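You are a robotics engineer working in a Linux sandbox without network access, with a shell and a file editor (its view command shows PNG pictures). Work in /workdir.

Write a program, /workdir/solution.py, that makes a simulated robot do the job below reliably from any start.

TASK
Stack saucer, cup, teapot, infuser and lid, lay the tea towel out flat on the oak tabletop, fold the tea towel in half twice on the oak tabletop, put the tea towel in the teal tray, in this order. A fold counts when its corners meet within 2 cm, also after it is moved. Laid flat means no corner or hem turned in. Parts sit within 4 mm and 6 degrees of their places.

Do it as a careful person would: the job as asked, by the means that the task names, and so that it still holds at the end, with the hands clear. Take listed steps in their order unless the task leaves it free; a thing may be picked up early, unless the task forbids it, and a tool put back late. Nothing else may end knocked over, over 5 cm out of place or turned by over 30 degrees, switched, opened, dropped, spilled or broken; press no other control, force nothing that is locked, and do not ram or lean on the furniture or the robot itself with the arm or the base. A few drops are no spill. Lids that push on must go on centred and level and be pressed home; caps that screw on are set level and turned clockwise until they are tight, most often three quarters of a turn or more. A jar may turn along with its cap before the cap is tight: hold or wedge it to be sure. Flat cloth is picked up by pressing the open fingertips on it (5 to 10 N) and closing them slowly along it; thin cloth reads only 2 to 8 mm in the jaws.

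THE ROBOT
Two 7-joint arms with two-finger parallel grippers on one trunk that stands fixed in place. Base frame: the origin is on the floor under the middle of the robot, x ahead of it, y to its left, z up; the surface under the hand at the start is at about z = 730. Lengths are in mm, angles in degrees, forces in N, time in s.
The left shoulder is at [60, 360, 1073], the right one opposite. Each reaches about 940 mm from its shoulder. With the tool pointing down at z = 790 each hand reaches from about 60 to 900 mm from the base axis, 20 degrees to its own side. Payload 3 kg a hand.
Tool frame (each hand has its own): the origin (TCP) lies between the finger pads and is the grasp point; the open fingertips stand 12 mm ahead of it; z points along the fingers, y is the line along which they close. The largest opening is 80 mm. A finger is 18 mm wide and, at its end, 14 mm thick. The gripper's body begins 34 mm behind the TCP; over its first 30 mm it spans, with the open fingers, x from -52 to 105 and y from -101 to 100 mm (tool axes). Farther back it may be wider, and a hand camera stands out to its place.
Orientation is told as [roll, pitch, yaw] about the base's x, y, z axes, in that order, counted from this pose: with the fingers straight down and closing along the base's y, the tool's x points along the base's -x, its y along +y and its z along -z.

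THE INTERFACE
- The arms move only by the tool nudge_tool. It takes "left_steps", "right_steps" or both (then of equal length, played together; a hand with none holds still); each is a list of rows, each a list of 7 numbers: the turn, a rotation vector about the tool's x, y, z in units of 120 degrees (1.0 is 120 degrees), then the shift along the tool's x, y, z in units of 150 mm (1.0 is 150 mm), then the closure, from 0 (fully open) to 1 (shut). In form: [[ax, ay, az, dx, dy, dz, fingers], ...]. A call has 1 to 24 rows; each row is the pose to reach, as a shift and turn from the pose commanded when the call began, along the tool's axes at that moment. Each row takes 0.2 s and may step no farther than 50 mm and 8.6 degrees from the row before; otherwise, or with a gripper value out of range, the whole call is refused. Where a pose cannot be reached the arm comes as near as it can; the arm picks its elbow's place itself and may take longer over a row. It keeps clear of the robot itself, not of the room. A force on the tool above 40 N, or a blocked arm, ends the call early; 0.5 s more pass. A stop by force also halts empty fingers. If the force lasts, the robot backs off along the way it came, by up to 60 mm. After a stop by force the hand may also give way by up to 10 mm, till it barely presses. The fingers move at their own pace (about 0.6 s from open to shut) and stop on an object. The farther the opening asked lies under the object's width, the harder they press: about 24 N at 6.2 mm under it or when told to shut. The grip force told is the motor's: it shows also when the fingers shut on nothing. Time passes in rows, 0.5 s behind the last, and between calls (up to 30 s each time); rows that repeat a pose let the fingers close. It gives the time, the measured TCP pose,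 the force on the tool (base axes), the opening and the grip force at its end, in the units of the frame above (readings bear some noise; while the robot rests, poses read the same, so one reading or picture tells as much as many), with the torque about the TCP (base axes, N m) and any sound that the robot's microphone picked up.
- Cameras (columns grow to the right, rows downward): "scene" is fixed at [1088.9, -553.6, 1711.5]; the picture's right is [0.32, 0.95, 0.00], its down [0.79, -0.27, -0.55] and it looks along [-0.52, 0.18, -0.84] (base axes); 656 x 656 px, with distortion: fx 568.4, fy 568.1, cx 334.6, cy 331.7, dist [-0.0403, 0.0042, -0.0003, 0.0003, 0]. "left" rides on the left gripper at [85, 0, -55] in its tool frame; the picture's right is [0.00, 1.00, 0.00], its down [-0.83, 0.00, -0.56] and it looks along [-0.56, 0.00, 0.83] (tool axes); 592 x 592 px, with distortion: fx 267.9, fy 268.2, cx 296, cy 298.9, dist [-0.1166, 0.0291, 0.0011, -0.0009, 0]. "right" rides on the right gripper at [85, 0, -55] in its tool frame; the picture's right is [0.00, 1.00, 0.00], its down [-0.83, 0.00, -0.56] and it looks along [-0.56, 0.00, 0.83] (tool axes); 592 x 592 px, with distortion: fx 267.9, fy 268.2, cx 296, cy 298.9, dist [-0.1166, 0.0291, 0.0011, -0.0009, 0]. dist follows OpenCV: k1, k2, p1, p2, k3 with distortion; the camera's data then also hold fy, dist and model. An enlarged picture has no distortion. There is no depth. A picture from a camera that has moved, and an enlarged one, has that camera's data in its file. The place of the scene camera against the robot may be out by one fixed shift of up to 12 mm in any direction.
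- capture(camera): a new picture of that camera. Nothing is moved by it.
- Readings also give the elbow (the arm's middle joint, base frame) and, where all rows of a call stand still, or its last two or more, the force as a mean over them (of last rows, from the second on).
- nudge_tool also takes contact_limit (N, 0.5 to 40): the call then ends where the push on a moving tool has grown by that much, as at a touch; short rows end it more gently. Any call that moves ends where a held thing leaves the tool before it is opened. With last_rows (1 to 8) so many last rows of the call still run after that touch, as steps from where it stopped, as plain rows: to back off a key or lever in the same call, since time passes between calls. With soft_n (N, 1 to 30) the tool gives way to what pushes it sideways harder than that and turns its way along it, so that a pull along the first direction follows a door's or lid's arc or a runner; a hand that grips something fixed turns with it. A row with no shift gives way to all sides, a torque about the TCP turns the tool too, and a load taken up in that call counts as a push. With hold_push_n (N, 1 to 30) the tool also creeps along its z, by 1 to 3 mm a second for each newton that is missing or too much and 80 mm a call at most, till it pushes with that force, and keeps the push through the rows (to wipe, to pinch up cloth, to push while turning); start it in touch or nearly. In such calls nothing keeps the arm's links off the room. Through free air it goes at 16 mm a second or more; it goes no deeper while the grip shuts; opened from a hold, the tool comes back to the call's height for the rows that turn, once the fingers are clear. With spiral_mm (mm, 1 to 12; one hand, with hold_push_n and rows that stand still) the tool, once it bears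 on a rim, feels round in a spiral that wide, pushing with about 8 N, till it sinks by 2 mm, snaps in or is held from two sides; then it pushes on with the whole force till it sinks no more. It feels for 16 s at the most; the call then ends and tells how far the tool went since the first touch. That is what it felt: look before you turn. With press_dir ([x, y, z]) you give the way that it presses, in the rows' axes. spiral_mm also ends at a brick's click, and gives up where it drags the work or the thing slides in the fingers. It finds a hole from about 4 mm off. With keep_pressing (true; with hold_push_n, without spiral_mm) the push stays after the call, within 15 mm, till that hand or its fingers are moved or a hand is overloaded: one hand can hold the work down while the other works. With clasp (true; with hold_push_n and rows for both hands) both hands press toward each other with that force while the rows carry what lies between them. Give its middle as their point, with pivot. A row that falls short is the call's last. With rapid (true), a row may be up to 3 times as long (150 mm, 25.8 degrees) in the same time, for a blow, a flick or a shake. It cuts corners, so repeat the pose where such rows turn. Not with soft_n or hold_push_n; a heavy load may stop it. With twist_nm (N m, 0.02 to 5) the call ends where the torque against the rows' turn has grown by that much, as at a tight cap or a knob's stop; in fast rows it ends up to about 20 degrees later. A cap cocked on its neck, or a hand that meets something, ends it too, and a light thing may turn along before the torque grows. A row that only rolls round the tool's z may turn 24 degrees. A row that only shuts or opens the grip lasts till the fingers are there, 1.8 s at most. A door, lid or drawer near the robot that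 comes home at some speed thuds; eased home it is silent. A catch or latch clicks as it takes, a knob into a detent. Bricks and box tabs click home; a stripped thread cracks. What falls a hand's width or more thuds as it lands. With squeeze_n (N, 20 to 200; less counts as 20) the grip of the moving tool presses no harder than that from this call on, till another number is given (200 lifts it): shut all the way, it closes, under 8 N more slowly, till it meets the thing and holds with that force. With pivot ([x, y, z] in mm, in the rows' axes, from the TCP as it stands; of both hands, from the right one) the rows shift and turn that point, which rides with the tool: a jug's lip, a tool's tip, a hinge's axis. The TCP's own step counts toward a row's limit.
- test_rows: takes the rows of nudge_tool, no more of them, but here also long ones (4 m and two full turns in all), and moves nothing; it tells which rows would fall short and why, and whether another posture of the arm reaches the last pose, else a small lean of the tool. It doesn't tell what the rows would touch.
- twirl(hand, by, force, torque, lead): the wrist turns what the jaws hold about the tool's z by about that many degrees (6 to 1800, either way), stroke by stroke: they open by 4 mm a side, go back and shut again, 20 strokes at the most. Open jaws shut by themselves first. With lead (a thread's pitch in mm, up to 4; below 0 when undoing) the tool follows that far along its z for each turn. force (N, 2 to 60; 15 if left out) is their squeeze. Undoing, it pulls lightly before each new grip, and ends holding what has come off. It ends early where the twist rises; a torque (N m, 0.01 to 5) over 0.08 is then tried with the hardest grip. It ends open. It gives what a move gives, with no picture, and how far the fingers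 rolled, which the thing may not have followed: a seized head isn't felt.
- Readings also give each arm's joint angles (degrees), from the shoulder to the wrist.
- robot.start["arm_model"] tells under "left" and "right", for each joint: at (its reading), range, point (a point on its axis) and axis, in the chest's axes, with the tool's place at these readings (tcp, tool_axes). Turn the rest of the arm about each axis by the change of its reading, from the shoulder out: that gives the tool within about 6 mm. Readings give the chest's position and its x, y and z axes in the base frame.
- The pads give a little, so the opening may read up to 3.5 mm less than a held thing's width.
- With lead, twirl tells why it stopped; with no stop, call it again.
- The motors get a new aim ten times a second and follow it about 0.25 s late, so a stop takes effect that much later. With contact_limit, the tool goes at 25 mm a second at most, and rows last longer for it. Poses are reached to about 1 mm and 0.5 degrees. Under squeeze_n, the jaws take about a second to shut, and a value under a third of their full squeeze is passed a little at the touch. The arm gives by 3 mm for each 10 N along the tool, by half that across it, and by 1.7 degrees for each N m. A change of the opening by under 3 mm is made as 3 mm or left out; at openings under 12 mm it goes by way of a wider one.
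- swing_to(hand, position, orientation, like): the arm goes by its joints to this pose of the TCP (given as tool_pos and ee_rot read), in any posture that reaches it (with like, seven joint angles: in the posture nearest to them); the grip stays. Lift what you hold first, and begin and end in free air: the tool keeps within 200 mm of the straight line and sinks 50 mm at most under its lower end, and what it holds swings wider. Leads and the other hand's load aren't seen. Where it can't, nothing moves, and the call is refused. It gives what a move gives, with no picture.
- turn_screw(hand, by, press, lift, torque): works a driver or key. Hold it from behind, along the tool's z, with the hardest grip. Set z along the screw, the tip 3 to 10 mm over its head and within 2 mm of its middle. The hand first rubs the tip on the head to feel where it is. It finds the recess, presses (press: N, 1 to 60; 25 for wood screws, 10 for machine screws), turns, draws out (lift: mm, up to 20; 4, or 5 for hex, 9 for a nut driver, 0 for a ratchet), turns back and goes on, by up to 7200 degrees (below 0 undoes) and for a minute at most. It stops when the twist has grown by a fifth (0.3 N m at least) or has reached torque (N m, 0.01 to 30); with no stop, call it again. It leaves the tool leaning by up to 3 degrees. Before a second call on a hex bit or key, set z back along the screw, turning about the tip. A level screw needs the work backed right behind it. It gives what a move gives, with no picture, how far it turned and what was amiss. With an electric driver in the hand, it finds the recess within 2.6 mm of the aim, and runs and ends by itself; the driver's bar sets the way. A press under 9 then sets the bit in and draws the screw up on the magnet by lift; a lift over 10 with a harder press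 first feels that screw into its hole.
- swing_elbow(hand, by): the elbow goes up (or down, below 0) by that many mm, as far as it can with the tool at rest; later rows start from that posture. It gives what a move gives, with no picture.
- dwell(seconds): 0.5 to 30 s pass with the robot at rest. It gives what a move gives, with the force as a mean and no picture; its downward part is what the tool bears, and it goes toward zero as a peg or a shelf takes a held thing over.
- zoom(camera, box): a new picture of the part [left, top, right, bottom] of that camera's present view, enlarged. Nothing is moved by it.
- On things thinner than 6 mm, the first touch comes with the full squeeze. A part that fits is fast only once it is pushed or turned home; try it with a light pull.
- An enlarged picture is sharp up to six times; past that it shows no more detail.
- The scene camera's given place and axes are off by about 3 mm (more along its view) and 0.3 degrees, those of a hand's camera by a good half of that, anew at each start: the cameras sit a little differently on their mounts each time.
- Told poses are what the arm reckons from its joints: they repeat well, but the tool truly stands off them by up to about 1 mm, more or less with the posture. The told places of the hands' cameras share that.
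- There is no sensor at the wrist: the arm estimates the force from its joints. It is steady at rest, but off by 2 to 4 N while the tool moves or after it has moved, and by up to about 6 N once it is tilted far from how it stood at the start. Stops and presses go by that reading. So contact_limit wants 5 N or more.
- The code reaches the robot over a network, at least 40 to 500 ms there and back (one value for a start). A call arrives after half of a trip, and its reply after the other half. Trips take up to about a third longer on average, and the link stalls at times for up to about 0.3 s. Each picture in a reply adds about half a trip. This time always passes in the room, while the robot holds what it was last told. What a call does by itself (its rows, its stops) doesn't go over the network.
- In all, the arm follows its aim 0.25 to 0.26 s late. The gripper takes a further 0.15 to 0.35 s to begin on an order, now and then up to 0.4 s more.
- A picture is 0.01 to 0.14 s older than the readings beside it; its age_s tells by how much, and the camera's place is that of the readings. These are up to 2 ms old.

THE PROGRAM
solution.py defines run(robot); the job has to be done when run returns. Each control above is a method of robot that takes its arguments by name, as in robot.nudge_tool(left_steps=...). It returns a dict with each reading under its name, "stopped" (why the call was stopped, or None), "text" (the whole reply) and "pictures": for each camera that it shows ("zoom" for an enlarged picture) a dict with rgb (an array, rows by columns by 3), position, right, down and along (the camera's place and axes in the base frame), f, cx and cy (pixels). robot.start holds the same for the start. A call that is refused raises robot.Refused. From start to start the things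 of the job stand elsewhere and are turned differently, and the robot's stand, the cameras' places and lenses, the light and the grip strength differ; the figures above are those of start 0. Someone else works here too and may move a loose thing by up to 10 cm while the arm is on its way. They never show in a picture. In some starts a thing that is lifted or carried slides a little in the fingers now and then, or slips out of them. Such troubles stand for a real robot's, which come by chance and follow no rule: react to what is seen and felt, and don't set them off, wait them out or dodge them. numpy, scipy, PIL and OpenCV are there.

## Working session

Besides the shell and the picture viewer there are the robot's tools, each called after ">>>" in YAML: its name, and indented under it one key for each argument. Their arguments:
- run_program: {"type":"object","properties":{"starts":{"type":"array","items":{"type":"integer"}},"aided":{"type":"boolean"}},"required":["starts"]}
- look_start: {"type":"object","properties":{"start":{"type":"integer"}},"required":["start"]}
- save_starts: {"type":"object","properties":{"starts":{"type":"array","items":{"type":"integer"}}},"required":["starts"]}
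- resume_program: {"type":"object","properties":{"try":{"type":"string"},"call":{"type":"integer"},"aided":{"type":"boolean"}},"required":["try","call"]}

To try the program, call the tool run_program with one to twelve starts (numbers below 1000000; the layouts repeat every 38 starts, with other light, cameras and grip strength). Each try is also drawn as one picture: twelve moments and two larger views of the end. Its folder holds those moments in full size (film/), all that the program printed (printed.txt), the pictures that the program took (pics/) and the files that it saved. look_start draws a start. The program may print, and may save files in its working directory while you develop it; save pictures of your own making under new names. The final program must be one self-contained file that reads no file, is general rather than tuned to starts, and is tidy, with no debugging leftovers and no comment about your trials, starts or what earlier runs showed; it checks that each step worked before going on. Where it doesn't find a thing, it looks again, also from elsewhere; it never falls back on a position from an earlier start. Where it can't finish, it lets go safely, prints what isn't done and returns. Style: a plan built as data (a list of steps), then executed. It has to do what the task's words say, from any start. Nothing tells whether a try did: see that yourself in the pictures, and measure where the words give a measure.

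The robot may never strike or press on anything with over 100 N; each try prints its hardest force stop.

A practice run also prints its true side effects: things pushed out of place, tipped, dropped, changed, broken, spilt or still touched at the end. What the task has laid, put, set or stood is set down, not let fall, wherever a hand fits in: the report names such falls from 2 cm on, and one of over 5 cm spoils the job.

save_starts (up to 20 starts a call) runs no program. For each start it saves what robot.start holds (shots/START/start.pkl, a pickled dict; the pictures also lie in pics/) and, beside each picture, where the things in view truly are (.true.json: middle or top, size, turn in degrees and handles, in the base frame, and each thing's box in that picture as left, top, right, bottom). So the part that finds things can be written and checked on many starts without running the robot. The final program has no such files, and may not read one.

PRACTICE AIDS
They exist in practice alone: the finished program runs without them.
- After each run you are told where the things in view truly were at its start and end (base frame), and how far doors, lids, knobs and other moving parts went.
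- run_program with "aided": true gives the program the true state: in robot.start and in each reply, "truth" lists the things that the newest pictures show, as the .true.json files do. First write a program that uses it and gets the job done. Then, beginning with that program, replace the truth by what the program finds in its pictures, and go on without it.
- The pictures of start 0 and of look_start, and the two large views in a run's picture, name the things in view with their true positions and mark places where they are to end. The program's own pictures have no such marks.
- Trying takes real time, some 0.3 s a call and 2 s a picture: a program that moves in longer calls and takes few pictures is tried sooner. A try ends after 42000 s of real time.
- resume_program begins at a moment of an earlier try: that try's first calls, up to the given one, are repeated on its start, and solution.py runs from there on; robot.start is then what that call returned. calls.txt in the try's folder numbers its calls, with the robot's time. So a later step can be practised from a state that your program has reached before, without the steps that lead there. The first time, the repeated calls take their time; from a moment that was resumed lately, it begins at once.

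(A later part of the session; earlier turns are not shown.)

```bash
cd /workdir/dev; cat cloth.py
```

```text
# ---------------------------------------------------------------- seeing the towel

TOWEL = np.array([392.0, 270.0])


def yellowness(view):
    red, yellow, _ = np.moveaxis(view.tones, -1, 0)
    return (ramp(yellow - red, 0.28, 0.62) * ramp(red, -0.2, -0.05)).astype(np.float32)


def outer_contour(mask):
    """The columns and rows round a mask's largest patch."""
    return max(cv2.findContours(mask.astype(np.uint8), cv2.RETR_EXTERNAL, cv2.CHAIN_APPROX_NONE)[0], key=len)[:, 0]


@dataclass
class Tip:
    """A pointed place of the outline, with ways to pinch it: a cost, the middle and the tool's yaw."""
    point: np.ndarray
    angle: float
    pinches: list


class Outline:
    """The towel as it shows from above: its area, its middle, and points 2 mm apart round its rim."""
    CELL = 1.5

    def __init__(self, views, table):
        points = table.grid(TABLE_HALF[0] + 45.0, TABLE_HALF[1], self.CELL, 2.0)[:-int(45.0 / self.CELL)]
        cover, count = pooled(views, [yellowness(view) for view in views], points)
        labels, number = ndimage.label(ndimage.binary_opening(ndimage.gaussian_filter(cover, 0.7) > 0.5))
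        sizes = np.bincount(labels.ravel(), minlength=2)[1:] * self.CELL ** 2
        if sizes.max() < 1500.0:
            raise Failed("the towel was not seen")
        mask = ndimage.binary_fill_holes(labels == np.argmax(sizes) + 1)
        self.area, self.middle = mask.sum() * self.CELL ** 2, points[mask].mean(0)
        columns, rows = outer_contour(mask).T
        rim = ndimage.gaussian_filter1d(points[rows, columns], 1.0, axis=0, mode="wrap")
        length = np.cumsum(norm(rim - np.roll(rim, 1, 0)))
        chosen = np.searchsorted(length, np.arange(0.0, length[-1], 2.0))
        self.rim, self.sure = rim[chosen], ndimage.binary_erosion(count > 0, iterations=3, border_value=1)[rows, columns][chosen]
        if np.cross(self.rim, np.roll(self.rim, -1, 0))[:, 2].sum() < 0:
            self.rim, self.sure = self.rim[::-1], self.sure[::-1]
        self.rim += np.cross(unit(np.roll(self.rim, -2, 0) - np.roll(self.rim, 2, 0)), UP) * self.CELL / 2

    def tips(self):
        rim, count = self.rim, len(self.rim)
        ahead, behind = np.roll(rim, -18, 0) - rim, np.roll(rim, 18, 0) - rim
        angle = (heading(behind) - heading(ahead)) % 360.0
        sharpest = (angle == ndimage.minimum_filter1d(angle, 31, mode="wrap")) & (angle < 140.0)
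        tips = []
        for i in np.flatnonzero(sharpest & ndimage.minimum_filter1d(self.sure, 31, mode="wrap")):
            pinches = []
            for way in (1, -1):
                near, middle, far, across = (rim[(i + way * k) % count] for k in (4, 15, 27, -15))
                inward = np.cross(UP, unit(far - near)) * way
                point = middle + inward * min(12.0, norm(across - middle) / 2)
                pinches += [(abs(skew) / 4.0, point, heading(inward) + skew) for skew in (0.0, -20.0, 20.0)]
            inward = unit(unit(ahead[i]) + unit(behind[i]))
            pinches += [(12.0, rim[i] + inward * 34.0, heading(inward) + 90.0), (18.0, rim[i] + inward * 34.0, heading(inward))]
            tips.append(Tip(rim[i], angle[i], pinches))
        return tips

    def box(self, angle):
        """The frame and the size of the rectangle that the rim follows, with u nearest to this heading."""
        centre, _, turned = cv2.minAreaRect(self.rim[:, :2].astype(np.float32))
        frame = Frame((*centre, 0.0), angle + wrap(turned - angle, 90.0))
        for _ in range(3):
            local = frame.local(self.rim)[:, :2]
            half, sides, slopes = np.abs(local).max(0), np.zeros((2, 2)), []
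            for axis, sign in product((0, 1), (-1, 1)):
                on = (local[:, axis] * sign > half[axis] / 2) & (np.abs(local[:, 1 - axis]) < 0.7 * half[1 - axis])
                along, out = local[on, 1 - axis], local[on, axis]
                if on.sum() < 10:
                    return frame, 2 * half
                sides[axis, (sign + 1) // 2] = np.median(out)
                slopes.append((np.polyfit(along, out, 1)[0] * (1 if axis else -1), half[1 - axis] ** 2))
            slope = np.average(np.array(slopes)[:, 0], weights=np.array(slopes)[:, 1])
            frame = Frame(frame.at(*sides.mean(1)), frame.angle + np.degrees(np.arctan(slope)))
        return frame, sides[:, 1] - sides[:, 0]

    def edges_across(self, frame, u, band=25.0):
        """Where the rim lies on both sides of a frame's u axis, near this place along it."""
        local = frame.local(self.rim)
        near = local[np.abs(local[:, 0] - u) < band, 1]
        if not (np.any(near < 0) and np.any(near > 0)):
            raise Failed("the towel has lost its shape")
        return np.array([np.median(near[near < 0]), np.median(near[near > 0])])

    def dents(self, frame, size):
        """How far the rim stays from each corner of a rectangle, and its deepest dent anywhere."""
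        corners = frame.at(size[0] / 2 * np.array([-1, -1, 1, 1]), size[1] / 2 * np.array([-1, 1, -1, 1]), 2.0)
        return norm(self.rim - corners[:, None]).min(1), -frame.outside(size / 2, self.rim).min()

    def bluntness(self, frame, size):
        """How far the rim stays from the point where its two straight runs would meet, at each corner."""
        local, gaps = frame.local(self.rim)[:, :2], []
        for signs in product((-1, 1), repeat=2):
            inside = size / 2 - local * signs
            runs = [inside[(inside[:, axis] < 25.0) & (np.abs(inside[:, 1 - axis] - 42.0) < 17.0), axis] for axis in (0, 1)]
            gaps.append(norm(inside - [np.median(run) for run in runs]).min() if all(map(len, runs)) else np.inf)
        return np.array(gaps)


def see_towel(job, closely=False):
    """The outline of the towel on the table. Closely takes two looks from right above it."""
    views = []
    for place in (job.towel, job.table.at(-120.0, -150.0), job.table.at(-120.0, 120.0), job.table.at(100.0, 0.0)):
        if closely and not views:
            hand = job.hover(place, 360.0)
            views.append(job.capture(hand))
            job.turn_half_round(hand)
            views.append(job.capture(hand))
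        else:
            views.append(job.look(place, 430.0))
        try:
            outline = Outline(views, job.table)
        except Failed:
            continue
        job.towel = outline.middle
        note('towel', outline)
        if outline.sure.mean() > 0.97 or len(views) > 3:
            return outline
    raise Lost("the towel was not found")


def scene_width(job, frame):
    """How wide the scene camera shows the towel across a frame's u axis, near its centre, where no arm hides it."""
    view, points = job.capture("scene"), frame.grid(30.0, 220.0, 5.0, 2.0)
    cover, seen = view.sample(yellowness(view), points)
    for hand in HANDS:
        offsets = posed_balls(hand, *job.rig.aim[hand]) - points[..., None, :]
        seen &= np.all(norm(np.cross(offsets, unit(view.origin - points)[..., None, :])) > BALLS + 15.0, -1)
    hidden = ~seen & (np.abs(frame.local(points)[..., 1]) < TOWEL[1] / 2)
    note('hidden', hidden.mean())
    return 5.0 * np.median(np.sum((cover > 0.5) & seen | hidden, 1))


def gathered_width(job, frame, size):
    """The greatest width across a frame's u axis that the cameras of the pinching hands show of the towel."""
    points, widths = frame.grid(size[0] / 2 - 12.0, 160.0, 2.0, 3.0), [0.0]
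    ends = np.abs(frame.local(points[0])[:, 1]) > 91.0
    for view in map(job.capture, HANDS):
        cover, seen = (x[:, ends] for x in view.sample(yellowness(view), points))
        rows = 182.0 + 2.0 * np.sum((cover > 0.5) & seen, 1)
        widths.append(ndimage.median_filter(rows, 7, mode="nearest").max())
        note('rows', rows[::8].astype(int))
    return max(widths)


def lower_tips(view, guess):
    """Rays to the lowest places of the hanging towel's outline in a picture, with the outline's angle at each.

    Cloth seen edge-on is pale, so the outline takes in whatever is faintly yellow and joins the plainly yellow part.
    """
    across = np.cross(unit(at_height(guess - view.origin, 0.0)), UP)
    points = guess + np.arange(-200.0, 200.0)[:, None] * across + np.arange(-150.0, 310.0)[:, None, None] * UP
    tones, seen = view.sample(view.tones, points)
    red, yellow, _ = np.moveaxis(tones, -1, 0)
    labels = ndimage.label(seen & (yellow - red > 0.45) & (red > -0.1))[0]
    plain = np.isin(labels, np.flatnonzero(np.bincount(labels.ravel())[1:] > 300) + 1)
    if not plain.any():
        raise Failed("the hanging towel was not seen")
    tint, away = yellow - 0.7 * np.abs(red), ndimage.distance_transform_edt(~plain)
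    faint = seen & (away < 55.0) & (tint > np.median(tint[(away > 25.0) & (away < 90.0)]) + 0.1)
    tips = []
    for mask in (plain, faint | plain):
        labels = ndimage.label(mask, np.ones((3, 3)))[0]
        rim = outer_contour(labels == np.argmax(np.bincount(labels[plain])))
        before, after = (unit(np.roll(rim, way * 14, 0) - rim) for way in (1, -1))
        angle = np.degrees(np.arccos(np.clip(np.sum(before * after, -1), -1.0, 1.0)))
        height = rim[:, 1] + angle / 8.0
        lowest = (height == ndimage.minimum_filter1d(height, 41, mode="wrap")) & (height < height.min() + 70.0)
        tips += [(unit(points[rim[i, 1], rim[i, 0]] - view.origin), angle[i])
                 for i in sorted(np.flatnonzero(lowest), key=height.take)[:3]]
    return tips


def lowest_point(views, guess):
    """The lowest place of the hanging towel on which the views agree, and whether it is plainly a corner."""
    sightings, options = [[(view.origin, *tip) for tip in lower_tips(view, guess)] for view in views], []
    for some in [sightings, *combinations(sightings, 2)]:
        for origins, rays, angles in (zip(*tips) for tips in product(*some)):
            off_ray = [np.eye(3) - np.outer(ray, ray) for ray in rays]
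            point = np.linalg.solve(sum(off_ray), sum(x @ origin for x, origin in zip(off_ray, origins)))
            apart = max(norm(x @ (point - origin)) for x, origin in zip(off_ray, origins))
            doubt = 8.0 * apart if some is sightings else 24.0 * apart + 60.0
            cost = point[2] + doubt + max(angles) / 4.0 + IMPOSSIBLE * (norm(point - guess) > 330.0)
            options.append((cost, point, doubt < 100.0 and max(angles) < 130.0))
    return min(options, key=lambda option: option[0])[1:]


# ---------------------------------------------------------------- handling cloth

@dataclass
class Grip:
    """How to pinch: the push, the fingers' gap when set down and when the pleat stands, their rise then, their last gap.

    A fold is held lightly, since a hard squeeze makes the layers slide on each other.
    """
    push: float
    gap: float
    narrow: float
    rise: float
    shut: float


NIP = Grip(9.0, 42.0, 14.0, 3.0, 0.0)
WIDE_NIP = Grip(9.0, 56.0, 16.0, 3.0, 0.0)
ONE_LAYER = Grip(9.0, 50.0, 18.0, 3.5, 3.3)
TWO_LAYERS = Grip(16.0, 54.0, 20.0, 2.0, 1.5)
SCOOP = Grip(9.0, 60.0, 22.0, 3.0, 0.0)


def clear_of_trays(job, points):
    return np.minimum(job.tray.outside(TRAY_HALF, points), job.tea_tray.outside(TEA_TRAY_HALF, points))


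def clear_of_china(job, points, radius=0.0):
    """How far points, or level discs round them, are from the tea things with their handles."""
    room = np.inf
    for part, placing in job.placings.items():
        reach = max([part.radius] + [r for r, _ in part.limbs]) / 2 + part.radius / 2
        beside = norm((points - placing.foot)[..., :2]) - reach - radius
        room = np.minimum(room, np.maximum(beside, points[..., 2] - placing.foot[2] - part.height))
    return room


def arm_room(job, hand, p, axes):
    """How far a whole arm stays above the trays and off the tea things."""
    undersides = posed_balls(hand, p, axes) - UP * BALLS[:, None]
    return min(clear_of_china(job, undersides, BALLS).min(), undersides[:, 2].min() - TABLE_Z - TRAY_RIM)


def asides(stage):
    """How two hands that are close lean their tools toward each other, which keeps the arms apart.

    Hands that stand back to back, with their cameras outward, need little of that.
    """
    if len(stage) == 1:
        return dict.fromkeys(stage, 0.0)
    line = at_height(stage["right"][0] - stage["left"][0], 0.0)
    inward = {"left": unit(line), "right": -unit(line)}
    backs = sum(ramp(np.sum(bearing(stage[hand][1]) * inward[hand], -1), 0.8, 0.95) for hand in HANDS)
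    lean = 0.36 * ramp(304.0 - 62.0 * backs - norm(line), 0.0, 55.0)
    return {hand: inward[hand] * lean[..., None] for hand in HANDS}


def poses_of(stage):
    return {hand: (stage[hand][0], leant_for_reach(hand, *stage[hand], aside)) for hand, aside in asides(stage).items()}


def headroom(job, p, pointing, yaw):
    """How far the lower corners of the gripper's body stay above the table and off the trays."""
    camera, across = tool_sides(pointing, yaw)
    corners = np.array([p - 34.0 * pointing + x * camera + y * across for x, y, z in HAND_BODY if z == -34.0])
    heights = corners[..., 2] - TABLE_Z
    return np.min([np.maximum(frame.outside(half, corners), heights - top) for frame, half, top in (
        (job.table, TABLE_HALF, 0.0), (job.tray, TRAY_HALF, TRAY_RIM + 6.0), (job.tea_tray, TEA_TRAY_HALF, TEA_TRAY_RIM + 6.0))], (0, 1))


def stage_cost(job, stage, upright=30.0):
    """The cost of hands at places, given as {hand: (positions, yaws)} for any number of candidates at once."""
    cost, arms = 0.0, []
    for hand, aside in asides(stage).items():
        p, yaw = stage[hand]
        pointing, reached = pointing_for_reach(hand, p, aside)
        arms.append(arm_balls(hand, p, pointing, yaw))
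        cost = cost + upright * (1.0 - np.sum(pointing * unit(aside - UP), -1)) + ~reached * IMPOSSIBLE
        cost = cost + lacking(160.0 - np.abs(wrist_roll(hand, p, yaw)), 25.0, 4.0) + column_cost(arms[-1])
        room = clear_of_china(job, arms[-1][..., :6, :] - UP * 35.0, 45.0).min(-1)
        cost = cost + lacking(room, 35.0, 4.0) + lacking(room, 20.0, 1.0)
        cost = cost + lacking(headroom(job, p, pointing, yaw), 11.0, 0.3)
        for frame, half, rim in ((job.tray, TRAY_HALF, TRAY_RIM), (job.tea_tray, TEA_TRAY_HALF, TEA_TRAY_RIM)):
            cost = cost + lacking(np.maximum(frame.outside(half, p), p[..., 2] - TABLE_Z - rim + 28.0), 55.0, 1.5)
        cost = cost + lacking(p[..., 0], 230.0) + lacking(-job.table.local(p)[..., 0], 125.0 - TABLE_HALF[0], 2.0)
    return cost + crowding(*arms, *(SHOULDER[other(hand)][None] for hand in stage if len(stage) == 1))


def candidate(index, shape, stage):
    """One candidate's stage out of a stage of many."""
    return {hand: (np.broadcast_to(p, (*shape, 3))[index], np.broadcast_to(yaw, shape)[index])
            for hand, (p, yaw) in stage.items()}


def legs_through(job, stages):
    """Legs through stages, with the tools leant for reach. Two hands turn round each other without parting."""
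    now = {hand: (p, yaw_of(axes)) for hand, (p, axes) in job.rig.aim.items()}
    legs = []
    for stage in stages:
        rolls = {hand: [wrist_roll(hand, *now[hand]), wrist_roll(hand, *stage[hand])] for hand in stage}
        parts = max(max(abs(rolls[hand][1] - rolls[hand][0]) / 60.0, norm(p - now[hand][0]) / 170.0)
                    for hand, (p, _) in stage.items())
        for share in np.linspace(0.0, 1.0, int(parts) + 2)[1:]:
            places = {hand: now[hand][0] + (p - now[hand][0]) * share for hand, (p, _) in stage.items()}
            if len(stage) == 2:
                spans = [at_height(x["left"][0] - x["right"][0], 0.0) for x in (now, stage)]
                angle = heading(spans[0]) + wrap(heading(spans[1]) - heading(spans[0])) * share
                half = bearing(angle) * np.interp(share, (0, 1), norm(spans)) / 2
                middle = (places["left"] + places["right"]) / 2
                places = {hand: at_height(middle + half * side, places[hand][2]) for hand, side in zip(HANDS, (1, -1))}
            legs.append(poses_of({hand: (p, np.interp(share, (0, 1), rolls[hand]) - wrist_roll(hand, p, 0.0))
                                  for hand, p in places.items()}))
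        now.update(stage)
    return legs


def choose(job, what, costs, legs_of):
    """The index of the cheapest candidate whose legs clear everything and pass a dry run."""
    order, posts = np.argsort(costs, axis=None), job.posts()
    for flat in order[RANKS[RANKS < len(order)]]:
        index = np.unravel_index(flat, costs.shape)
        if costs[index] < IMPOSSIBLE:
            legs = legs_of(index)
            rows = job.rig.samples(legs, 60.0, 30.0)[1:]
            room = min(job.clearance(p, axes, 20.0, posts) for row in rows for p, axes, _ in row.values())
            note('choose', what[:22], costs[index], room, [(hand[0], job.table.local(p).astype(int), int(wrap(yaw_of(y) - job.table.angle))) for hand, (p, y) in legs[-1].items()] if room > 8 else '')
            if room > 8.0 and job.rig.can(legs):
                return index
    raise Failed("no way was found to " + what)


def convey(job, stages, step=40.0):
    """Takes the cloth through stages and checks that the hands still have it."""
    arrived = job.rig.play(legs_through(job, stages), step=step, persist=4)
    note('convey', 'towel')
    if not all(job.holds(hand) for stage in stages for hand in stage):
        raise Failed("the towel slipped out of the fingers")
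    if not arrived:
        raise Failed("the hands did not get through with the towel")


def raised(job, hands, h):
    """The stage in which the hands have risen, if need be, to a height above the table."""
    aims = {hand: job.rig.aim[hand] for hand in hands}
    return {hand: (at_height(p, max(p[2], TABLE_Z + h)), yaw_of(axes)) for hand, (p, axes) in aims.items()}


def press_poses(job, hand, ways, gap):
    """Costs and poses for setting both fingertips on the cloth, from ways to do so: a cost, the middle and the yaw."""
    posts, options = job.posts(), []
    for (extra, point, yaw), half_turn, lean in product(ways, (0.0, 180.0), (0.0, 10.0, -10.0, 20.0, -20.0, 30.0, -30.0)):
        axes = tool_axes(yaw + half_turn, lean)
        p = at_height(point, TABLE_Z + 2.0 - TIP * axes[2, 2] + 9.0 * abs(axes[2, 0]))
        cost = extra + job.pose_cost(hand, p, axes, gap, posts) + abs(lean)
        if cost < IMPOSSIBLE:
            options.append((cost + job.turn_cost(hand, p, axes) / 4, {hand: (p, axes)}))
    return options


def press_pairs(job, ways, gap):
    """The same for both hands at once, from each hand's ways."""
    options = [press_poses(job, hand, ways[hand], gap) for hand in HANDS]
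    if not all(options):
        return []
    left, right = (np.array([posed_balls(hand, *poses[hand]) for _, poses in some]) for hand, some in zip(HANDS, options))
    crowds = crowding(left[:, None], right) / 2
    return [(a[0] + b[0] + crowd, {**a[1], **b[1]})
            for (a, b), crowd in zip(product(*options), crowds.ravel()) if crowd < IMPOSSIBLE / 2]


def reachable(job, options, gap):
    """The poses of the cheapest option (cost, {hand: pose}) that a dry run finds a way to, and up from."""
    options = sorted((option for option in options if option[0] < IMPOSSIBLE), key=lambda option: option[0])
    for rank in RANKS[RANKS < len(options)]:
        poses = options[rank][1]
        job.park(*(hand for hand in HANDS if hand not in poses or rank > 2))
        above = {hand: (p + UP * 60.0, axes, gap) for hand, (p, axes) in poses.items()}
        lifted = poses_of({hand: (p + UP * 140.0, yaw_of(axes)) for hand, (p, axes) in poses.items()})
        if job.rig.can(job.legs_to(above) + [poses, lifted]):
            note('reach', rank, options[rank][0], [(hand[0], job.table.local(p)[:2], yaw_of(axes) - job.table.angle, np.degrees(np.arccos(-axes[2, 2] * 0.999999))) for hand, (p, axes) in poses.items()])
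            return poses
    raise Failed("the hands do not get to the towel")


def press(job, poses, gap, force, narrow=None):
    """Presses the open fingertips on the cloth at poses ({hand: (position, axes)}) and may slowly change their gap."""
    rig, job.outline = job.rig, None
    job.go({hand: (p + UP * 60.0, axes, gap) for hand, (p, axes) in poses.items()})
    rig.play([{hand: (p + UP * h,) for hand, (p, _) in poses.items()} for h in (12.0, 4.0)], step=26.0)
    downs = {hand: -axes[2] for hand, (_, axes) in poses.items()}
    alike = np.ptp(list(downs.values()), axis=0).max() < 0.2
    for hands in [list(poses)] if alike else [[hand] for hand in poses]:
        legs = [dict(dict.fromkeys(hands, ()), rows=6)]
        if narrow:
            legs.append(dict(dict.fromkeys(hands, (None, None, narrow)), rows=int(abs(gap - narrow) / 4.0)))
        rig.play(legs, persist=2, hold_push_n=force, press_dir=[float(x) for x in unit(sum(downs[hand] for hand in hands))])


def pinch(job, poses, grip):
    """Gathers a pleat at poses, takes the pressure off and closes on it. Tells whether every hand has it."""
    rig = job.rig
    job.cornered -= set(poses)
    press(job, poses, grip.gap, grip.push, grip.narrow)
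    note('gathered', 'towel')
    rig.play([dict({hand: (rig.aim[hand][0] + UP * (grip.rise + 0.45 * grip.push),) for hand in poses}, rows=2)], persist=1)
    rig.settle(*poses)
    rig.play([dict(dict.fromkeys(poses, (None, None, grip.shut)), rows=3), dict.fromkeys(poses, ())], persist=2)
    note('pinch', [(rig.width(hand), rig.reading[hand + '_finger_force']) for hand in poses], 'towel')
    return all(job.holds(hand) for hand in poses)


def release(job, hands, gap=50.0, onward=()):
    """Opens the hands and lifts them away, after going onward through any stages, which tips the pleat over."""
    rig = job.rig
    if not hands:
        return
    job.cornered -= set(hands)
    rig.play([dict.fromkeys(hands, (None, None, gap))])
    legs = legs_through(job, onward) or [{hand: (rig.aim[hand][0] + UP * 8.0,) for hand in hands}]
    rig.play(legs + [{hand: (pose[0] + UP * 80.0,) for hand, pose in legs[-1].items()}], step=30.0, persist=2)


def stretch(job, longest):
    """Parts the hands slowly until the cloth between them is taut. Gives how far apart they then are."""
    rig = job.rig
    span = rig.aim["left"][0] - rig.aim["right"][0]
    outward = unit(span) * max(longest - norm(span), 6.0) / 2
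    stage = {hand: (rig.aim[hand][0] + outward * side, yaw_of(rig.aim[hand][1])) for hand, side in zip(HANDS, (1, -1))}
    rig.play([poses_of(stage)], step=10.0, contact_limit=6.0)
    note('stretch', norm(rig.pose("left")[0] - rig.pose("right")[0]), 'towel')
    return norm(rig.pose("left")[0] - rig.pose("right")[0])
```

```bash
cd /workdir/dev; sed -n 1,270p towel.py
```

```text
# ---------------------------------------------------------------- finding corners in the air

DIAGONAL = 456.0


def beside(tip, toward, back, up, lean):
    return tip - bearing(toward) * back + UP * up, tool_axes(toward, lean)


def approach(hand, tip):
    """The heading along which a hand can best reach up to a point in the air."""
    swing = np.interp(norm((tip - SHOULDER[hand])[:2]), (350.0, 550.0, 650.0, 750.0), (80.0, 60.0, 42.0, 36.0))
    return azimuth(hand, tip) + (swing if hand == "right" else -swing)


def looking_poses(hand, tip):
    side = 1.0 if hand == "right" else -1.0
    return [beside(tip, approach(hand, tip) + side * swing, 215.0, 110.0, 85.0) for swing in (22.0, 0.0, -22.0)]


def reaching_poses(tip, toward):
    """Poses that bring the fingers, pointing upward, round a hanging corner from below."""
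    return [beside(tip, toward, *place) for place in ((170.0, -30.0, 120.0), (15.0, -40.0, 125.0), (0.0, 20.0, 125.0))]


def legs_to_look(job, hand, tip):
    first, *rest = looking_poses(hand, tip)
    return [{hand: pose} for pose in job.rig.route(hand, job.rig.aim[hand], first, OPEN) + rest]


def hang_up(job, holder, twist):
    """Lifts the towel clear of the table, to where the other hand can reach its lower end. Gives that place."""
    taker, options = other(holder), []
    for u, v, h in product(np.arange(-200.0, -39.0, 40.0), np.arange(-100.0, 101.0, 40.0), (300.0, 345.0, 390.0)):
        tip = job.table.at(u, v, h)
        if pointing_for_reach(holder, tip + UP * DIAGONAL)[1]:
            room = min(arm_room(job, taker, *pose) for pose in reaching_poses(tip, approach(taker, tip))[:2])
            distance = norm((tip - SHOULDER[taker])[:2])
            options.append((norm(tip - job.table.at(-100.0, -20.0, 300.0)) / 10.0 + lacking(room, 60.0, 5.0)
                            + lacking(130.0, abs(distance - 570.0), 20.0), tip))
    options.sort(key=lambda option: option[0])
    for rank in RANKS[RANKS < len(options)]:
        tip = options[rank][1]
        toward = approach(taker, tip)
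        stages = [raised(job, [holder], 300.0), {holder: (tip + UP * DIAGONAL, toward + 180.0 + twist)}]
        reaching = [{taker: pose} for pose in reaching_poses(tip, toward)]
        if job.rig.can(legs_through(job, stages) + legs_to_look(job, taker, tip) + reaching):
            note('station', holder, rank, options[rank][0], job.table.local(tip))
            convey(job, stages)
            return tip
    raise Failed("no place was found to hang the towel")


def find_lowest_corner(job, hand, guess):
    """Looks at the hanging towel from three sides, and again if it ends far from the guess or not plainly in a corner."""
    for last in (False, True):
        legs, views = legs_to_look(job, hand, guess), []
        if not job.rig.can(legs):
            break
        for part in (legs[:-2], legs[-2:-1], legs[-1:]):
            job.rig.play(part + [{hand: ()}])
            views.append(job.rig.capture(hand))
            note('look', 'low')
        tip, is_corner = lowest_point(views, guess)
        note('lowest', tip, 'low', is_corner, 'length', norm(tip - job.rig.aim[other(hand)][0]))
        if abs(tip[2] - guess[2]) < 110.0 and (is_corner or last):
            return tip, is_corner
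        guess = at_height(guess, np.clip(tip[2] - 30.0, guess[2] + 10.0, guess[2] + 170.0))
    raise Failed("the lower end of the hanging towel was not found")


def levelling_legs(job, taker, tip, toward):
    """Legs that swing two hands from one above the other to side by side, with the tools turning downward."""
    holder = other(taker)
    top = job.rig.aim[holder][0]
    span, legs = np.clip(norm(top - tip) - 70.0, 250.0, 370.0), []
    for share in (1 / 3, 2 / 3, 1.0):
        line = bearing(toward) * np.sin(share * np.pi / 2) + UP * np.cos(share * np.pi / 2)
        middle = at_height((top + tip) / 2, np.interp(share, (0, 1), ((top + tip)[2] / 2, tip[2] + 120.0)))
        legs.append(poses_of({taker: (middle - line * span / 2, toward), holder: (middle + line * span / 2, toward + 180.0)}))
        if share < 1.0:
            legs[-1][taker] = beside(middle - line * span / 2, toward, 0.0, 0.0, 125.0 * (1.0 - share))
    return legs


def take_lowest_corner(job, holder, twist):
    """Hangs the towel from one hand and takes its lowest corner with the other. Gives how far down that hung."""
    rig, taker = job.rig, other(holder)
    tip, is_corner = find_lowest_corner(job, taker, hang_up(job, holder, twist))
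    length = norm(tip - rig.aim[holder][0])
    for swing in (0.0, 12.0, -12.0, 24.0, -24.0):
        toward = approach(taker, tip) + swing
        poses, levelling = reaching_poses(tip, toward), levelling_legs(job, taker, tip, toward)
        if min(arm_room(job, taker, *pose) for pose in poses) > 10.0 and rig.can([{taker: pose} for pose in poses] + levelling):
            break
    else:
        raise Failed("the hand does not get to the hanging corner")
    rig.move(taker, *poses[:2])
    rig.move(taker, poses[2], (), (None, None, 0.0), step=22.0)
    note('air', swing, rig.width(taker), 'held', rig.capture(taker))
    if not job.holds(taker):
        rig.move(taker, (None, None, OPEN), *poses[1::-1], looking_poses(taker, tip)[1])
        raise Failed("the hanging corner was not gripped")
    if not rig.play(levelling, step=40.0, persist=3) or not all(map(job.holds, HANDS)):
        raise Failed("the towel slipped out of the fingers")
    note('level', 'held')
    job.cornered = job.cornered | {taker} if is_corner else job.cornered - {taker}
    return length


def hand_over(job, keeper):
    """Brings both hands close together high above the table and lets one of them go."""
    rig, hand, path = job.rig, other(keeper), ((0.0, 630.0),)
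    lays = lays_over(job, np.arange(-260.0, -19.0, 40.0), np.arange(-100.0, 121.0, 40.0), np.arange(-150.0, -29.0, 20.0), 1.0)
    here = {hand: p for hand, (p, _) in rig.aim.items()}
    costs = sum(norm(p - here[hand]) for hand, (p, _) in lays.stages(250.0, path)[0].items()) / 30.0
    costs += lacking(-job.table.outside(TABLE_HALF, lays.at(0.0, 0.0)), 100.0)
    with suppress(Failed):
        convey(job, best_lay(job, "hand the towel over", lays, costs, 250.0, path).stages(250.0, path))
    rig.move(hand, (None, None, OPEN))
    p, axes = rig.aim[hand]
    p = p + unit(p - rig.aim[keeper][0]) * 130.0
    rig.move(hand, (p, leant_for_reach(hand, p, yaw_of(axes))))


# ---------------------------------------------------------------- laying the towel out

SHORT_SPAN = 295.0
FLAT_AT = -73.0
CROWN = ((253.0, 275.0), (245.0, 215.0), (125.0, 150.0), (0.0, 62.0))
SPREAD = ((405.0, 425.0), (400.0, 392.0), (280.0, 320.0), (125.0, 180.0), (50.0, 108.0), (15.0, 62.0), (0.0, 40.0))


def pinching_cost(job, hand, points, spread):
    """A cost for how badly a hand could pinch at points that may turn out so far from these."""
    return (lacking(spare_reach(hand, at_height(points, TABLE_Z + 14.0)), spread - 15.0)
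            + lacking(clear_of_trays(job, points), spread + 45.0, 4.0)
            + lacking(-job.table.outside(TABLE_HALF, points), spread + 15.0, 4.0)
            + lacking(clear_of_china(job, points), spread + 70.0, 6.0))


class Lays:
    """Ways for both hands to lay the towel down, moving square to the line between them with the cloth trailing.

    Each has the middle between the hands at its end, the heading from the left hand to the right one, and each
    hand's yaw against that line.
    """

    def __init__(self, *fields):
        self.fields = np.broadcast_arrays(*fields)
        self.x, self.y, self.angle, self.side, *self.grips = self.fields

    def __getitem__(self, index):
        return Lays(*(field[index] for field in self.fields))

    def at(self, along, back, h=0.0):
        middle = np.stack([self.x, self.y, np.full_like(self.x, TABLE_Z + h)], -1)
        return middle + bearing(self.angle) * along + bearing(self.angle + 90.0 * self.side) * back

    def onward(self):
        return self.angle - 90.0 * self.side

    def stages(self, span, path):
        return [{hand: (self.at(way * span / 2, back, h), self.angle + grip)
                 for hand, way, grip in zip(HANDS, (-1, 1), self.grips)} for back, h in path]


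def lays_over(job, us, vs, angles, side):
    u, v, angle = (x.ravel() for x in np.meshgrid(us, vs, angles))
    return Lays(*job.table.at(u, v).T[:2], job.table.angle + angle, side, 0.0, 0.0)


def best_lay(job, what, lays, costs, span, path, twisting=None):
    """Chooses among lays with their costs, and with yaws that twist the cloth little more than is asked by hand."""
    aim = job.rig.aim
    line = heading(aim["right"][0] - aim["left"][0])
    asked = [(twisting or {}).get(hand, 0.0) for hand in HANDS]
    reach = sum(lacking(spare_reach(hand, p), -60.0, 20.0)
                for stage in lays.stages(span, path[::3]) for hand, (p, _) in stage.items())
    best = np.argsort(costs + reach)[:120, None, None]
    twists = np.meshgrid(*[np.arange(-90.0, 91.0, 30.0)] * 2)
    lays = Lays(*lays[best].fields[:4], *(yaw_of(aim[hand][1]) - line + x + twist for hand, x, twist in zip(HANDS, asked, twists)))
    stages = lays.stages(span, path)
    costs = costs[best] + sum((twist / 20.0) ** 2 for twist in twists) + sum(stage_cost(job, x) for x in stages) / 3
    for hand, x in zip(HANDS, asked):
        roll = wrist_roll(hand, *stages[0][hand]) - wrist_roll(hand, aim[hand][0], yaw_of(aim[hand][1]))
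        costs += IMPOSSIBLE * (np.abs(roll - x) > 190.0)
    lift = raised(job, HANDS, 200.0)
    return lays[choose(job, what, costs, lambda index: legs_through(job, [lift] + lays[index].stages(span, path)))]


def hang_taut(job, lay, path, longest):
    """Lifts the towel to the start of a path and pulls it taut. Gives how far apart the hands then are."""
    span = norm(job.rig.aim["left"][0] - job.rig.aim["right"][0])
    convey(job, [raised(job, HANDS, 200.0)] + lay.stages(np.clip(span - 15.0, 190.0, longest - 85.0), path[:1]))
    return stretch(job, longest)


def across_line(pinches, line):
    """Ways to pinch, with a cost where the pleat would not run along a line."""
    return [(cost + 12.0 * np.sin(np.radians(yaw - heading(line))) ** 2, point, yaw) for cost, point, yaw in pinches]


def take_two(job, pairs):
    """Pinches the best of some pairs (cost, tip, tip) with both hands. Tells whether they got to one."""
    options = []
    for cost, *tips in pairs:
        for order in (tips, tips[::-1]):
            line = order[1].point - order[0].point
            ways = {hand: across_line(tip.pinches, line) for hand, tip in zip(HANDS, order)}
            turned = lacking(70.0, abs(wrap(heading(line) - job.table.angle + 90.0)), 4.0)
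            lifted = crowding(*(arm_balls(hand, tip.point + UP * 200.0, -UP, heading(line)) for hand, tip in zip(HANDS, order)))
            options += [(cost + more + turned + lifted, poses) for more, poses in press_pairs(job, ways, NIP.gap)]
    try:
        poses = reachable(job, [option for option in options if option[0] < 300.0], NIP.gap)
    except Failed:
        return False
    if not pinch(job, poses, NIP):
        raise Failed("the towel was not gripped by both hands")
    return True


def take_anywhere(job, outline):
    """Pinches the towel with one hand, at best on a square corner far from its middle."""
    ways = [(cost + abs(tip.angle - 90.0) / 6.0 + (240.0 - norm(tip.point - outline.middle)) / 4.0, point, yaw)
            for tip in outline.tips() for cost, point, yaw in tip.pinches]
    ways += [(110.0, outline.middle, yaw) for yaw in (0.0, 60.0, 120.0)]
    if not pinch(job, reachable(job, [x for hand in HANDS for x in press_poses(job, hand, ways, NIP.gap)], NIP.gap), NIP):
        raise Failed("the towel was not gripped")


def next_corner(lays, keeper, back=158.0):
    """Where the corner a short edge from the keeper's lies, once the towel hung by its diagonal has been trailed."""
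    return lays.at(105.0 if keeper == "right" else -105.0, back)


def edge_cost(job, keeper, held, yaw, corner, spread):
    """The cost of pinching a corner while the keeper holds the one next to it."""
    hand, line = other(keeper), heading(held - corner)
    pinches = [stage_cost(job, {hand: (at_height(corner, TABLE_Z + 14.0), line + half_turn), keeper: (held, yaw)})
               for half_turn in (0.0, 180.0)]
    return pinching_cost(job, hand, corner, spread) + np.minimum(*pinches) / 2


def crown_plans(job):
    """For each hand as the keeper: the least cost, and the ways with their costs, to trail the two free corners.

    Which of them comes out on top changes with the keeper and with the way of trailing, so a choice that has
    failed is not made again at once.
    """
    grid = np.meshgrid(np.arange(-220.0, 161.0, 20.0), np.arange(-180.0, 101.0, 20.0), np.arange(-135.0, -44.0, 15.0), (1.0, -1.0))
    u, v, angle, side = (x.ravel() for x in grid)
    every = Lays(*job.table.at(u, v).T[:2], job.table.angle + angle, side, 0.0, 180.0)
    plans = []
    for keeper in HANDS:
        touchdown = next_corner(every, keeper, CROWN[1][0] + 15.0)
        costs = lacking(np.minimum(-job.table.outside(TABLE_HALF, touchdown), clear_of_trays(job, touchdown)), 50.0, 4.0)
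        costs += np.abs(angle + 90.0) / 10.0 + 60.0 * (keeper not in job.cornered) + 70.0 * (winding(keeper, side) == job.winding)
        for (back, h), along in product(CROWN, np.linspace(-230.0, 230.0, 9)):
            hem = every.at(along, back, h - min(h, 222.0, 380.0 - 1.45 * abs(along)))
            costs += lacking(clear_of_china(job, hem), 45.0, 5.0)
        best = np.argsort(costs + pinching_cost(job, other(keeper), next_corner(every, keeper), 40.0))[:900]
        lays = every[best]
        stages = lays.stages(450.0, CROWN)
        costs = costs[best] + edge_cost(job, keeper, *stages[-1][keeper], next_corner(lays, keeper), 40.0)
        whole = costs + sum(stage_cost(job, stages[i]) for i in (0, 2, 3)) / 3
        best = np.argsort(whole)[:100]
        plans.append((whole.min(), keeper, lays[best], costs[best]))
```

```bash
cd /workdir/dev; sed -n 271,530p towel.py
```

```text
    return plans


def winding(keeper, side):
    return side if keeper == "left" else -side


def lay_crown(job, keeper, lays, costs):
    """Pulls the diagonal taut and trails the corners that hang below it on the table.

    Gives where the corner next to the keeper should lie.
    """
    lay = best_lay(job, "hang the towel by its diagonal", lays, costs, 450.0, CROWN)
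    span = hang_taut(job, lay, CROWN, 475.0) - 8.0
    note('crown', 'held', keeper, lay.side)
    if span > 454.0:
        job.cornered = set(HANDS)
    convey(job, lay.stages(span, CROWN), step=30.0)
    job.winding = winding(keeper, lay.side)
    return next_corner(lay, keeper)


def lean_away(job, keeper, place):
    """Leans the keeper's tool so that its arm leaves room over a place."""
    p, axes = job.rig.aim[keeper]
    for aside in (0.5, 0.25):
        leant = leant_for_reach(keeper, p, yaw_of(axes), unit(at_height(place - p, 0.0)) * aside)
        if job.clearance(p, leant, 0.0, job.posts()) > 20.0 and job.rig.can([{keeper: (p, leant)}]):
            job.rig.move(keeper, (p, leant))
            return


def make_room(job, keeper, corner):
    """Moves the keeper so that the other hand can pinch a corner, drawing that along if need be. Gives its new place."""
    job.park(other(keeper))
    p, axes = job.rig.aim[keeper]
    places = Frame(p, 0.0).grid(160.0, 160.0, 20.0, 62.0)
    away = at_height(places - corner, 0.0)
    drawn = np.maximum(norm(away) - 238.0, 0.0)
    corners = corner + unit(away) * drawn[..., None]
    stage = {keeper: (places, yaw_of(axes) + wrap(heading(away) - heading(p - corner)))}
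    costs = edge_cost(job, keeper, *stage[keeper], corners, 15.0) + norm(places - p) / 8.0 + drawn / 5.0 + lacking(norm(away), 215.0)
    index = choose(job, "make room at the towel's corner", costs, lambda index: legs_through(job, [candidate(index, costs.shape, stage)]))
    convey(job, [candidate(index, costs.shape, stage)], step=25.0)
    return corners[index]


def take_next_corner(job, keeper, place):
    """Lets the other hand go and pinches with it the corner that lies near a place."""
    hand, grip, cramped = other(keeper), NIP, False
    for _ in range(3):
        lean_away(job, keeper, place)
        release(job, [hand] * (job.rig.gap[hand] < OPEN))
        held = at_height(job.rig.aim[keeper][0], TABLE_Z)
        tips = Outline([job.look(place, 340.0)], job.table).tips()
        note('tips', job.table.local(place), [(job.table.local(tip.point)[:2].astype(int), int(tip.angle)) for tip in tips], 'towel')
        tips = [tip for tip in tips if 125.0 < norm(tip.point - held) < 280.0 and norm(tip.point - place) < 100.0 and tip.angle < 125.0]
        if not tips:
            raise Failed("the towel's next corner did not show")
        tip = min(tips, key=lambda tip: norm(tip.point - place) + 2.0 * abs(tip.angle - 90.0))
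        options = press_poses(job, hand, across_line(tip.pinches, tip.point - held), grip.gap)
        try:
            poses = reachable(job, [option for option in options if cramped or option[0] < 110.0], grip.gap)
        except Failed:
            place, cramped = make_room(job, keeper, tip.point), True
            continue
        if pinch(job, poses, grip):
            return
        place, grip = tip.point, WIDE_NIP
    raise Failed("the towel's next corner was not gripped")


def lane(job):
    """The line between the trays, as a place along the table's v, that the towel is best laid along and folded on."""
    vs = np.arange(-120.0, 120.0, 4.0)
    lines = job.table.at(np.linspace(-270.0, 120.0, 14), vs[:, None])
    room = clear_of_trays(job, lines).min(1)
    costs = lacking(room, TOWEL[1] / 2 + 45.0, 20.0) + lacking(room, TOWEL[1] / 2 + 10.0, 1.0)
    costs += creasing_cost(job, job.table.at(FLAT_AT, vs), np.full_like(vs, job.table.angle + 90.0), TOWEL[1]) / 4.0
    return vs[np.argmin(costs)]


def spread(job, keeper=None):
    """Draws the towel by the two held corners onto the table, and lets them drop just past its near edge.

    If it does not come out in its full width, a corner that was taken in the air may be twisted: it is turned.
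    """
    middle = lane(job)
    lays = lays_over(job, np.arange(-342.0, -279.0, 12.0), middle + np.arange(-48.0, 25.0, 12.0), -90.0, 1.0)
    u, v, _ = job.table.local(lays.at(0.0, 0.0)).T
    costs = np.abs(u + 318.0) / 2.0 + np.abs(v - middle) / 2.0
    costs += lacking(clear_of_trays(job, job.table.at(-100.0, v)), TOWEL[1] / 2 + 10.0, 3.0)
    for twist in (0.0, -150.0, 300.0) if keeper else (0.0,):
        lay = best_lay(job, "spread the towel", lays, costs, 235.0, SPREAD, {keeper: twist * job.winding})
        span = hang_taut(job, lay, SPREAD, SHORT_SPAN + 10.0)
        if span > SHORT_SPAN:
            raise Failed("the hands did not have a short edge of the towel")
        note('edge', 'held', keeper, twist * job.winding, [int(wrap(g)) for g in lay.grips])
        convey(job, lay.stages(span - 6.0, SPREAD), step=30.0)
        job.towel = lay.at(0.0, 200.0)
        width = scene_width(job, Frame(lay.at(0.0, 275.0), job.table.angle))
        note('share', width, 'towel')
        if width > TOWEL[1] - 35.0:
            break
    else:
        raise Failed("the towel did not open on the table")
    job.winding = 0.0
    apart = lay.stages(span + 60.0, ((-8.0, 48.0),))
    clear = all(job.clearance(*pose, 50.0, job.posts()) > 15.0 for pose in poses_of(apart[0]).values())
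    release(job, HANDS, 50.0, apart * clear)


def slide(job, ways, shift, turned=0.0):
    """Presses on the cloth in one of some ways (a cost, the middle, the yaw) and slides it, turning as well."""
    posts, options = job.posts(), []
    for hand in HANDS:
        for cost, poses in press_poses(job, hand, ways, OPEN):
            p, axes = poses[hand]
            final = turn(UP, turned) @ axes
            if abs(wrist_roll(hand, p + shift, yaw_of(final)) - wrist_roll(hand, p, yaw_of(axes)) - turned) < 120.0:
                options.append((cost + job.pose_cost(hand, p + shift, final, OPEN, posts), poses))
    poses = reachable(job, options, OPEN)
    (hand, (_, axes)), = poses.items()
    press(job, poses, OPEN, 6.5)
    job.rig.move(hand, (job.rig.aim[hand][0] + shift, turn(UP, turned) @ axes), (), step=13.0, swing=7.0,
                 hold_push_n=6.5, press_dir=[float(x) for x in -axes[2]])
    release(job, [hand], OPEN)


def draw_onto_table(job):
    """Draws the towel by its far end until the near end has come up over the table's edge."""
    outline = see_towel(job)
    note('laid', outline, 'towel')
    u, v, _ = job.table.local(outline.rim).T
    if u.max() < -170.0:
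        raise Failed("too little of the towel lay on the table")
    middles = [np.mean([v[band].min(), v[band].max()]) if band.any() else 0.0
               for band in (np.abs(u - u.max() + 60.0) < 30.0, np.abs(u + 240.0) < 20.0)]
    end = np.median(u[(u > u.max() - 90.0) & (np.abs(v - middles[0]) < 60.0) | (u == u.max())])
    skew = np.clip(np.degrees(np.arctan2(middles[0] - middles[1], max(end + 180.0, 150.0))), -10.0, 10.0)
    point = job.table.at(end - 20.0, middles[0])
    goal = job.table.at(FLAT_AT + TOWEL[0] / 2 - 20.0, np.clip(lane(job), middles[0] - 25.0, middles[0] + 25.0))
    note('draw', skew, job.table.local(point), job.table.local(goal))
    slide(job, [(0.0, point, job.table.angle + skew)], goal - point, -skew)
    job.towel = goal - job.table.u * 180.0


def set_down_cloth(job):
    """Opens the hands, after laying whatever cloth they hold on the free part of the table."""
    holders = sorted((hand for hand in HANDS if job.holds(hand)), key=lambda hand: spare_reach(hand, job.table.at(-100.0, 0.0, 50.0)))
    release(job, [hand for hand in HANDS if hand not in holders[-1:] and job.rig.gap[hand] < OPEN], OPEN)
    for hand in holders[-1:]:
        job.park(other(hand))
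        ends = job.table.grid(200.0, 120.0, 20.0)[:, :, None]
        yaws = yaw_of(job.rig.aim[hand][1]) + np.array([0.0, -60.0, 60.0])
        stages = [{hand: (ends + job.table.u * u + UP * h, yaws)} for u, h in ((160.0, 470.0), (150.0, 330.0), (0.0, 35.0))]
        costs = sum(stage_cost(job, stage) for stage in stages) + norm(ends - job.table.at(-150.0, -20.0)) / 5.0
        costs += lacking(clear_of_china(job, ends), 130.0) + lacking(-job.table.outside(TABLE_HALF, ends), 80.0)
        lift = raised(job, [hand], 300.0)

        def legs_of(index):
            return legs_through(job, [lift] + [candidate(index, costs.shape, stage) for stage in stages])

        with suppress(Failed):
            job.rig.play(legs_of(choose(job, "set the towel down", costs, legs_of)), step=35.0, persist=4)
        job.towel = at_height(job.rig.aim[hand][0], TABLE_Z) + job.table.u * 80.0
        release(job, [hand], OPEN)


def short_edges(outline):
    """Pairs of square corners, with costs, that lie a short edge apart on a towel that is mostly open."""
    pairs = []
    for a, b in combinations(outline.tips(), 2):
        flaws = abs(norm(a.point - b.point) - TOWEL[1]), abs(a.angle - 90.0), abs(b.angle - 90.0)
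        depth = abs(np.cross(unit(a.point - b.point), outline.middle - a.point)[2])
        if outline.area > 0.65 * TOWEL.prod() and flaws[0] < 40.0 and max(flaws[1:]) < 22.0 and depth > 145.0:
            pairs.append((sum(flaws) / 2.0, a, b))
    return pairs


def take_short_edge(job):
    """From the towel in one hand or both, gets to both holding the ends of a short edge. Gives the keeper."""
    holder = max((hand for hand in HANDS if job.holds(hand)), key=lambda hand: hand in job.cornered)
    for count in range(4):
        if job.holds(other(holder)):
            hand_over(job, holder)
        elif job.rig.gap[other(holder)] < OPEN:
            release(job, [other(holder)], OPEN)
            job.park(other(holder))
        length = take_lowest_corner(job, holder, (-70.0, 0.0, 70.0)[job.rounds % 3])
        holder = other(holder)
        if length > 410.0 - 10.0 * count:
            plans = crown_plans(job)
            cost, keeper, lays, costs = min(plans, key=lambda plan: plan[0])
            note('crown cost', [plan[0] for plan in plans], sorted(job.cornered), job.winding)
            if keeper in job.cornered or count:
                take_next_corner(job, keeper, lay_crown(job, keeper, lays, costs))
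                return keeper
    raise Failed("the towel did not hang open")


def far_edge(job, outline):
    """The same for the far end of a towel that is nearly flat. Spread by that end, it is turned over."""
    frame, size = outline.box(job.table.angle)
    tips = []
    for side in (-1.0, 1.0):
        point = outline.rim[np.argmin(norm(outline.rim - frame.at(size[0] / 2, side * size[1] / 2)))]
        middle = point - frame.u * 30.0 - frame.v * side * 12.0
        tips.append(Tip(point, 90.0, [(abs(skew) / 4.0, middle, frame.angle + 90.0 + skew) for skew in (0.0, -20.0, 20.0)]))
    nearly_flat = outline.area > 0.85 * TOWEL.prod() and size[0] > size[1] and norm(tips[0].point - tips[1].point) > 215.0
    return [(0.0, *tips)] * bool(nearly_flat)


def open_out(job):
    """One round of getting a short edge into the hands and spreading the towel by it."""
    job.rounds, keeper = job.rounds + 1, None
    if len(job.free_hands()) < 2:
        keeper = take_short_edge(job)
    elif job.respread < 2 and (take_two(job, far_edge(job, job.outline))
                               or job.respread == 0 and take_two(job, short_edges(job.outline))):
        job.respread += 1
    else:
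        job.respread = 0
        take_anywhere(job, job.outline)
        keeper = take_short_edge(job)
    spread(job, keeper)
    draw_onto_table(job)


def lies_flat(job):
    """Looks at the towel from right above and tells whether it lies on the tabletop with nothing turned in."""
    job.outline = see_towel(job, closely=True)
    frame, size = job.outline.box(job.table.angle)
    corners, deepest = job.outline.dents(frame, size)
    note('flat', job.table.local(frame.centre), frame.angle - job.table.angle, size, corners, deepest, job.outline.bluntness(frame, size), 'towel')
    on_top = job.table.outside(TABLE_HALF, job.outline.rim).max() < 6.0 and clear_of_trays(job, job.outline.rim).min() > -6.0
    straight = np.all(size > TOWEL - 6.0) and corners.max() < 18.0 and deepest < 13.0
    return on_top and straight and job.outline.bluntness(frame, size).max() < 7.0


def lay_flat(job):
    """Opens the towel out once, from however it lies or hangs, and checks it."""
    if len(job.failures) > 2 and len(set(job.failures[-3:])) == 1:
        job.failures.clear()
        set_down_cloth(job)
    if len(job.free_hands()) == 2:
        release(job, [hand for hand in HANDS if job.rig.gap[hand] < OPEN], OPEN)
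        job.outline = job.outline or see_towel(job)
    open_out(job)
    if not lies_flat(job):
        raise Failed("a corner or hem of the towel is turned in")
```

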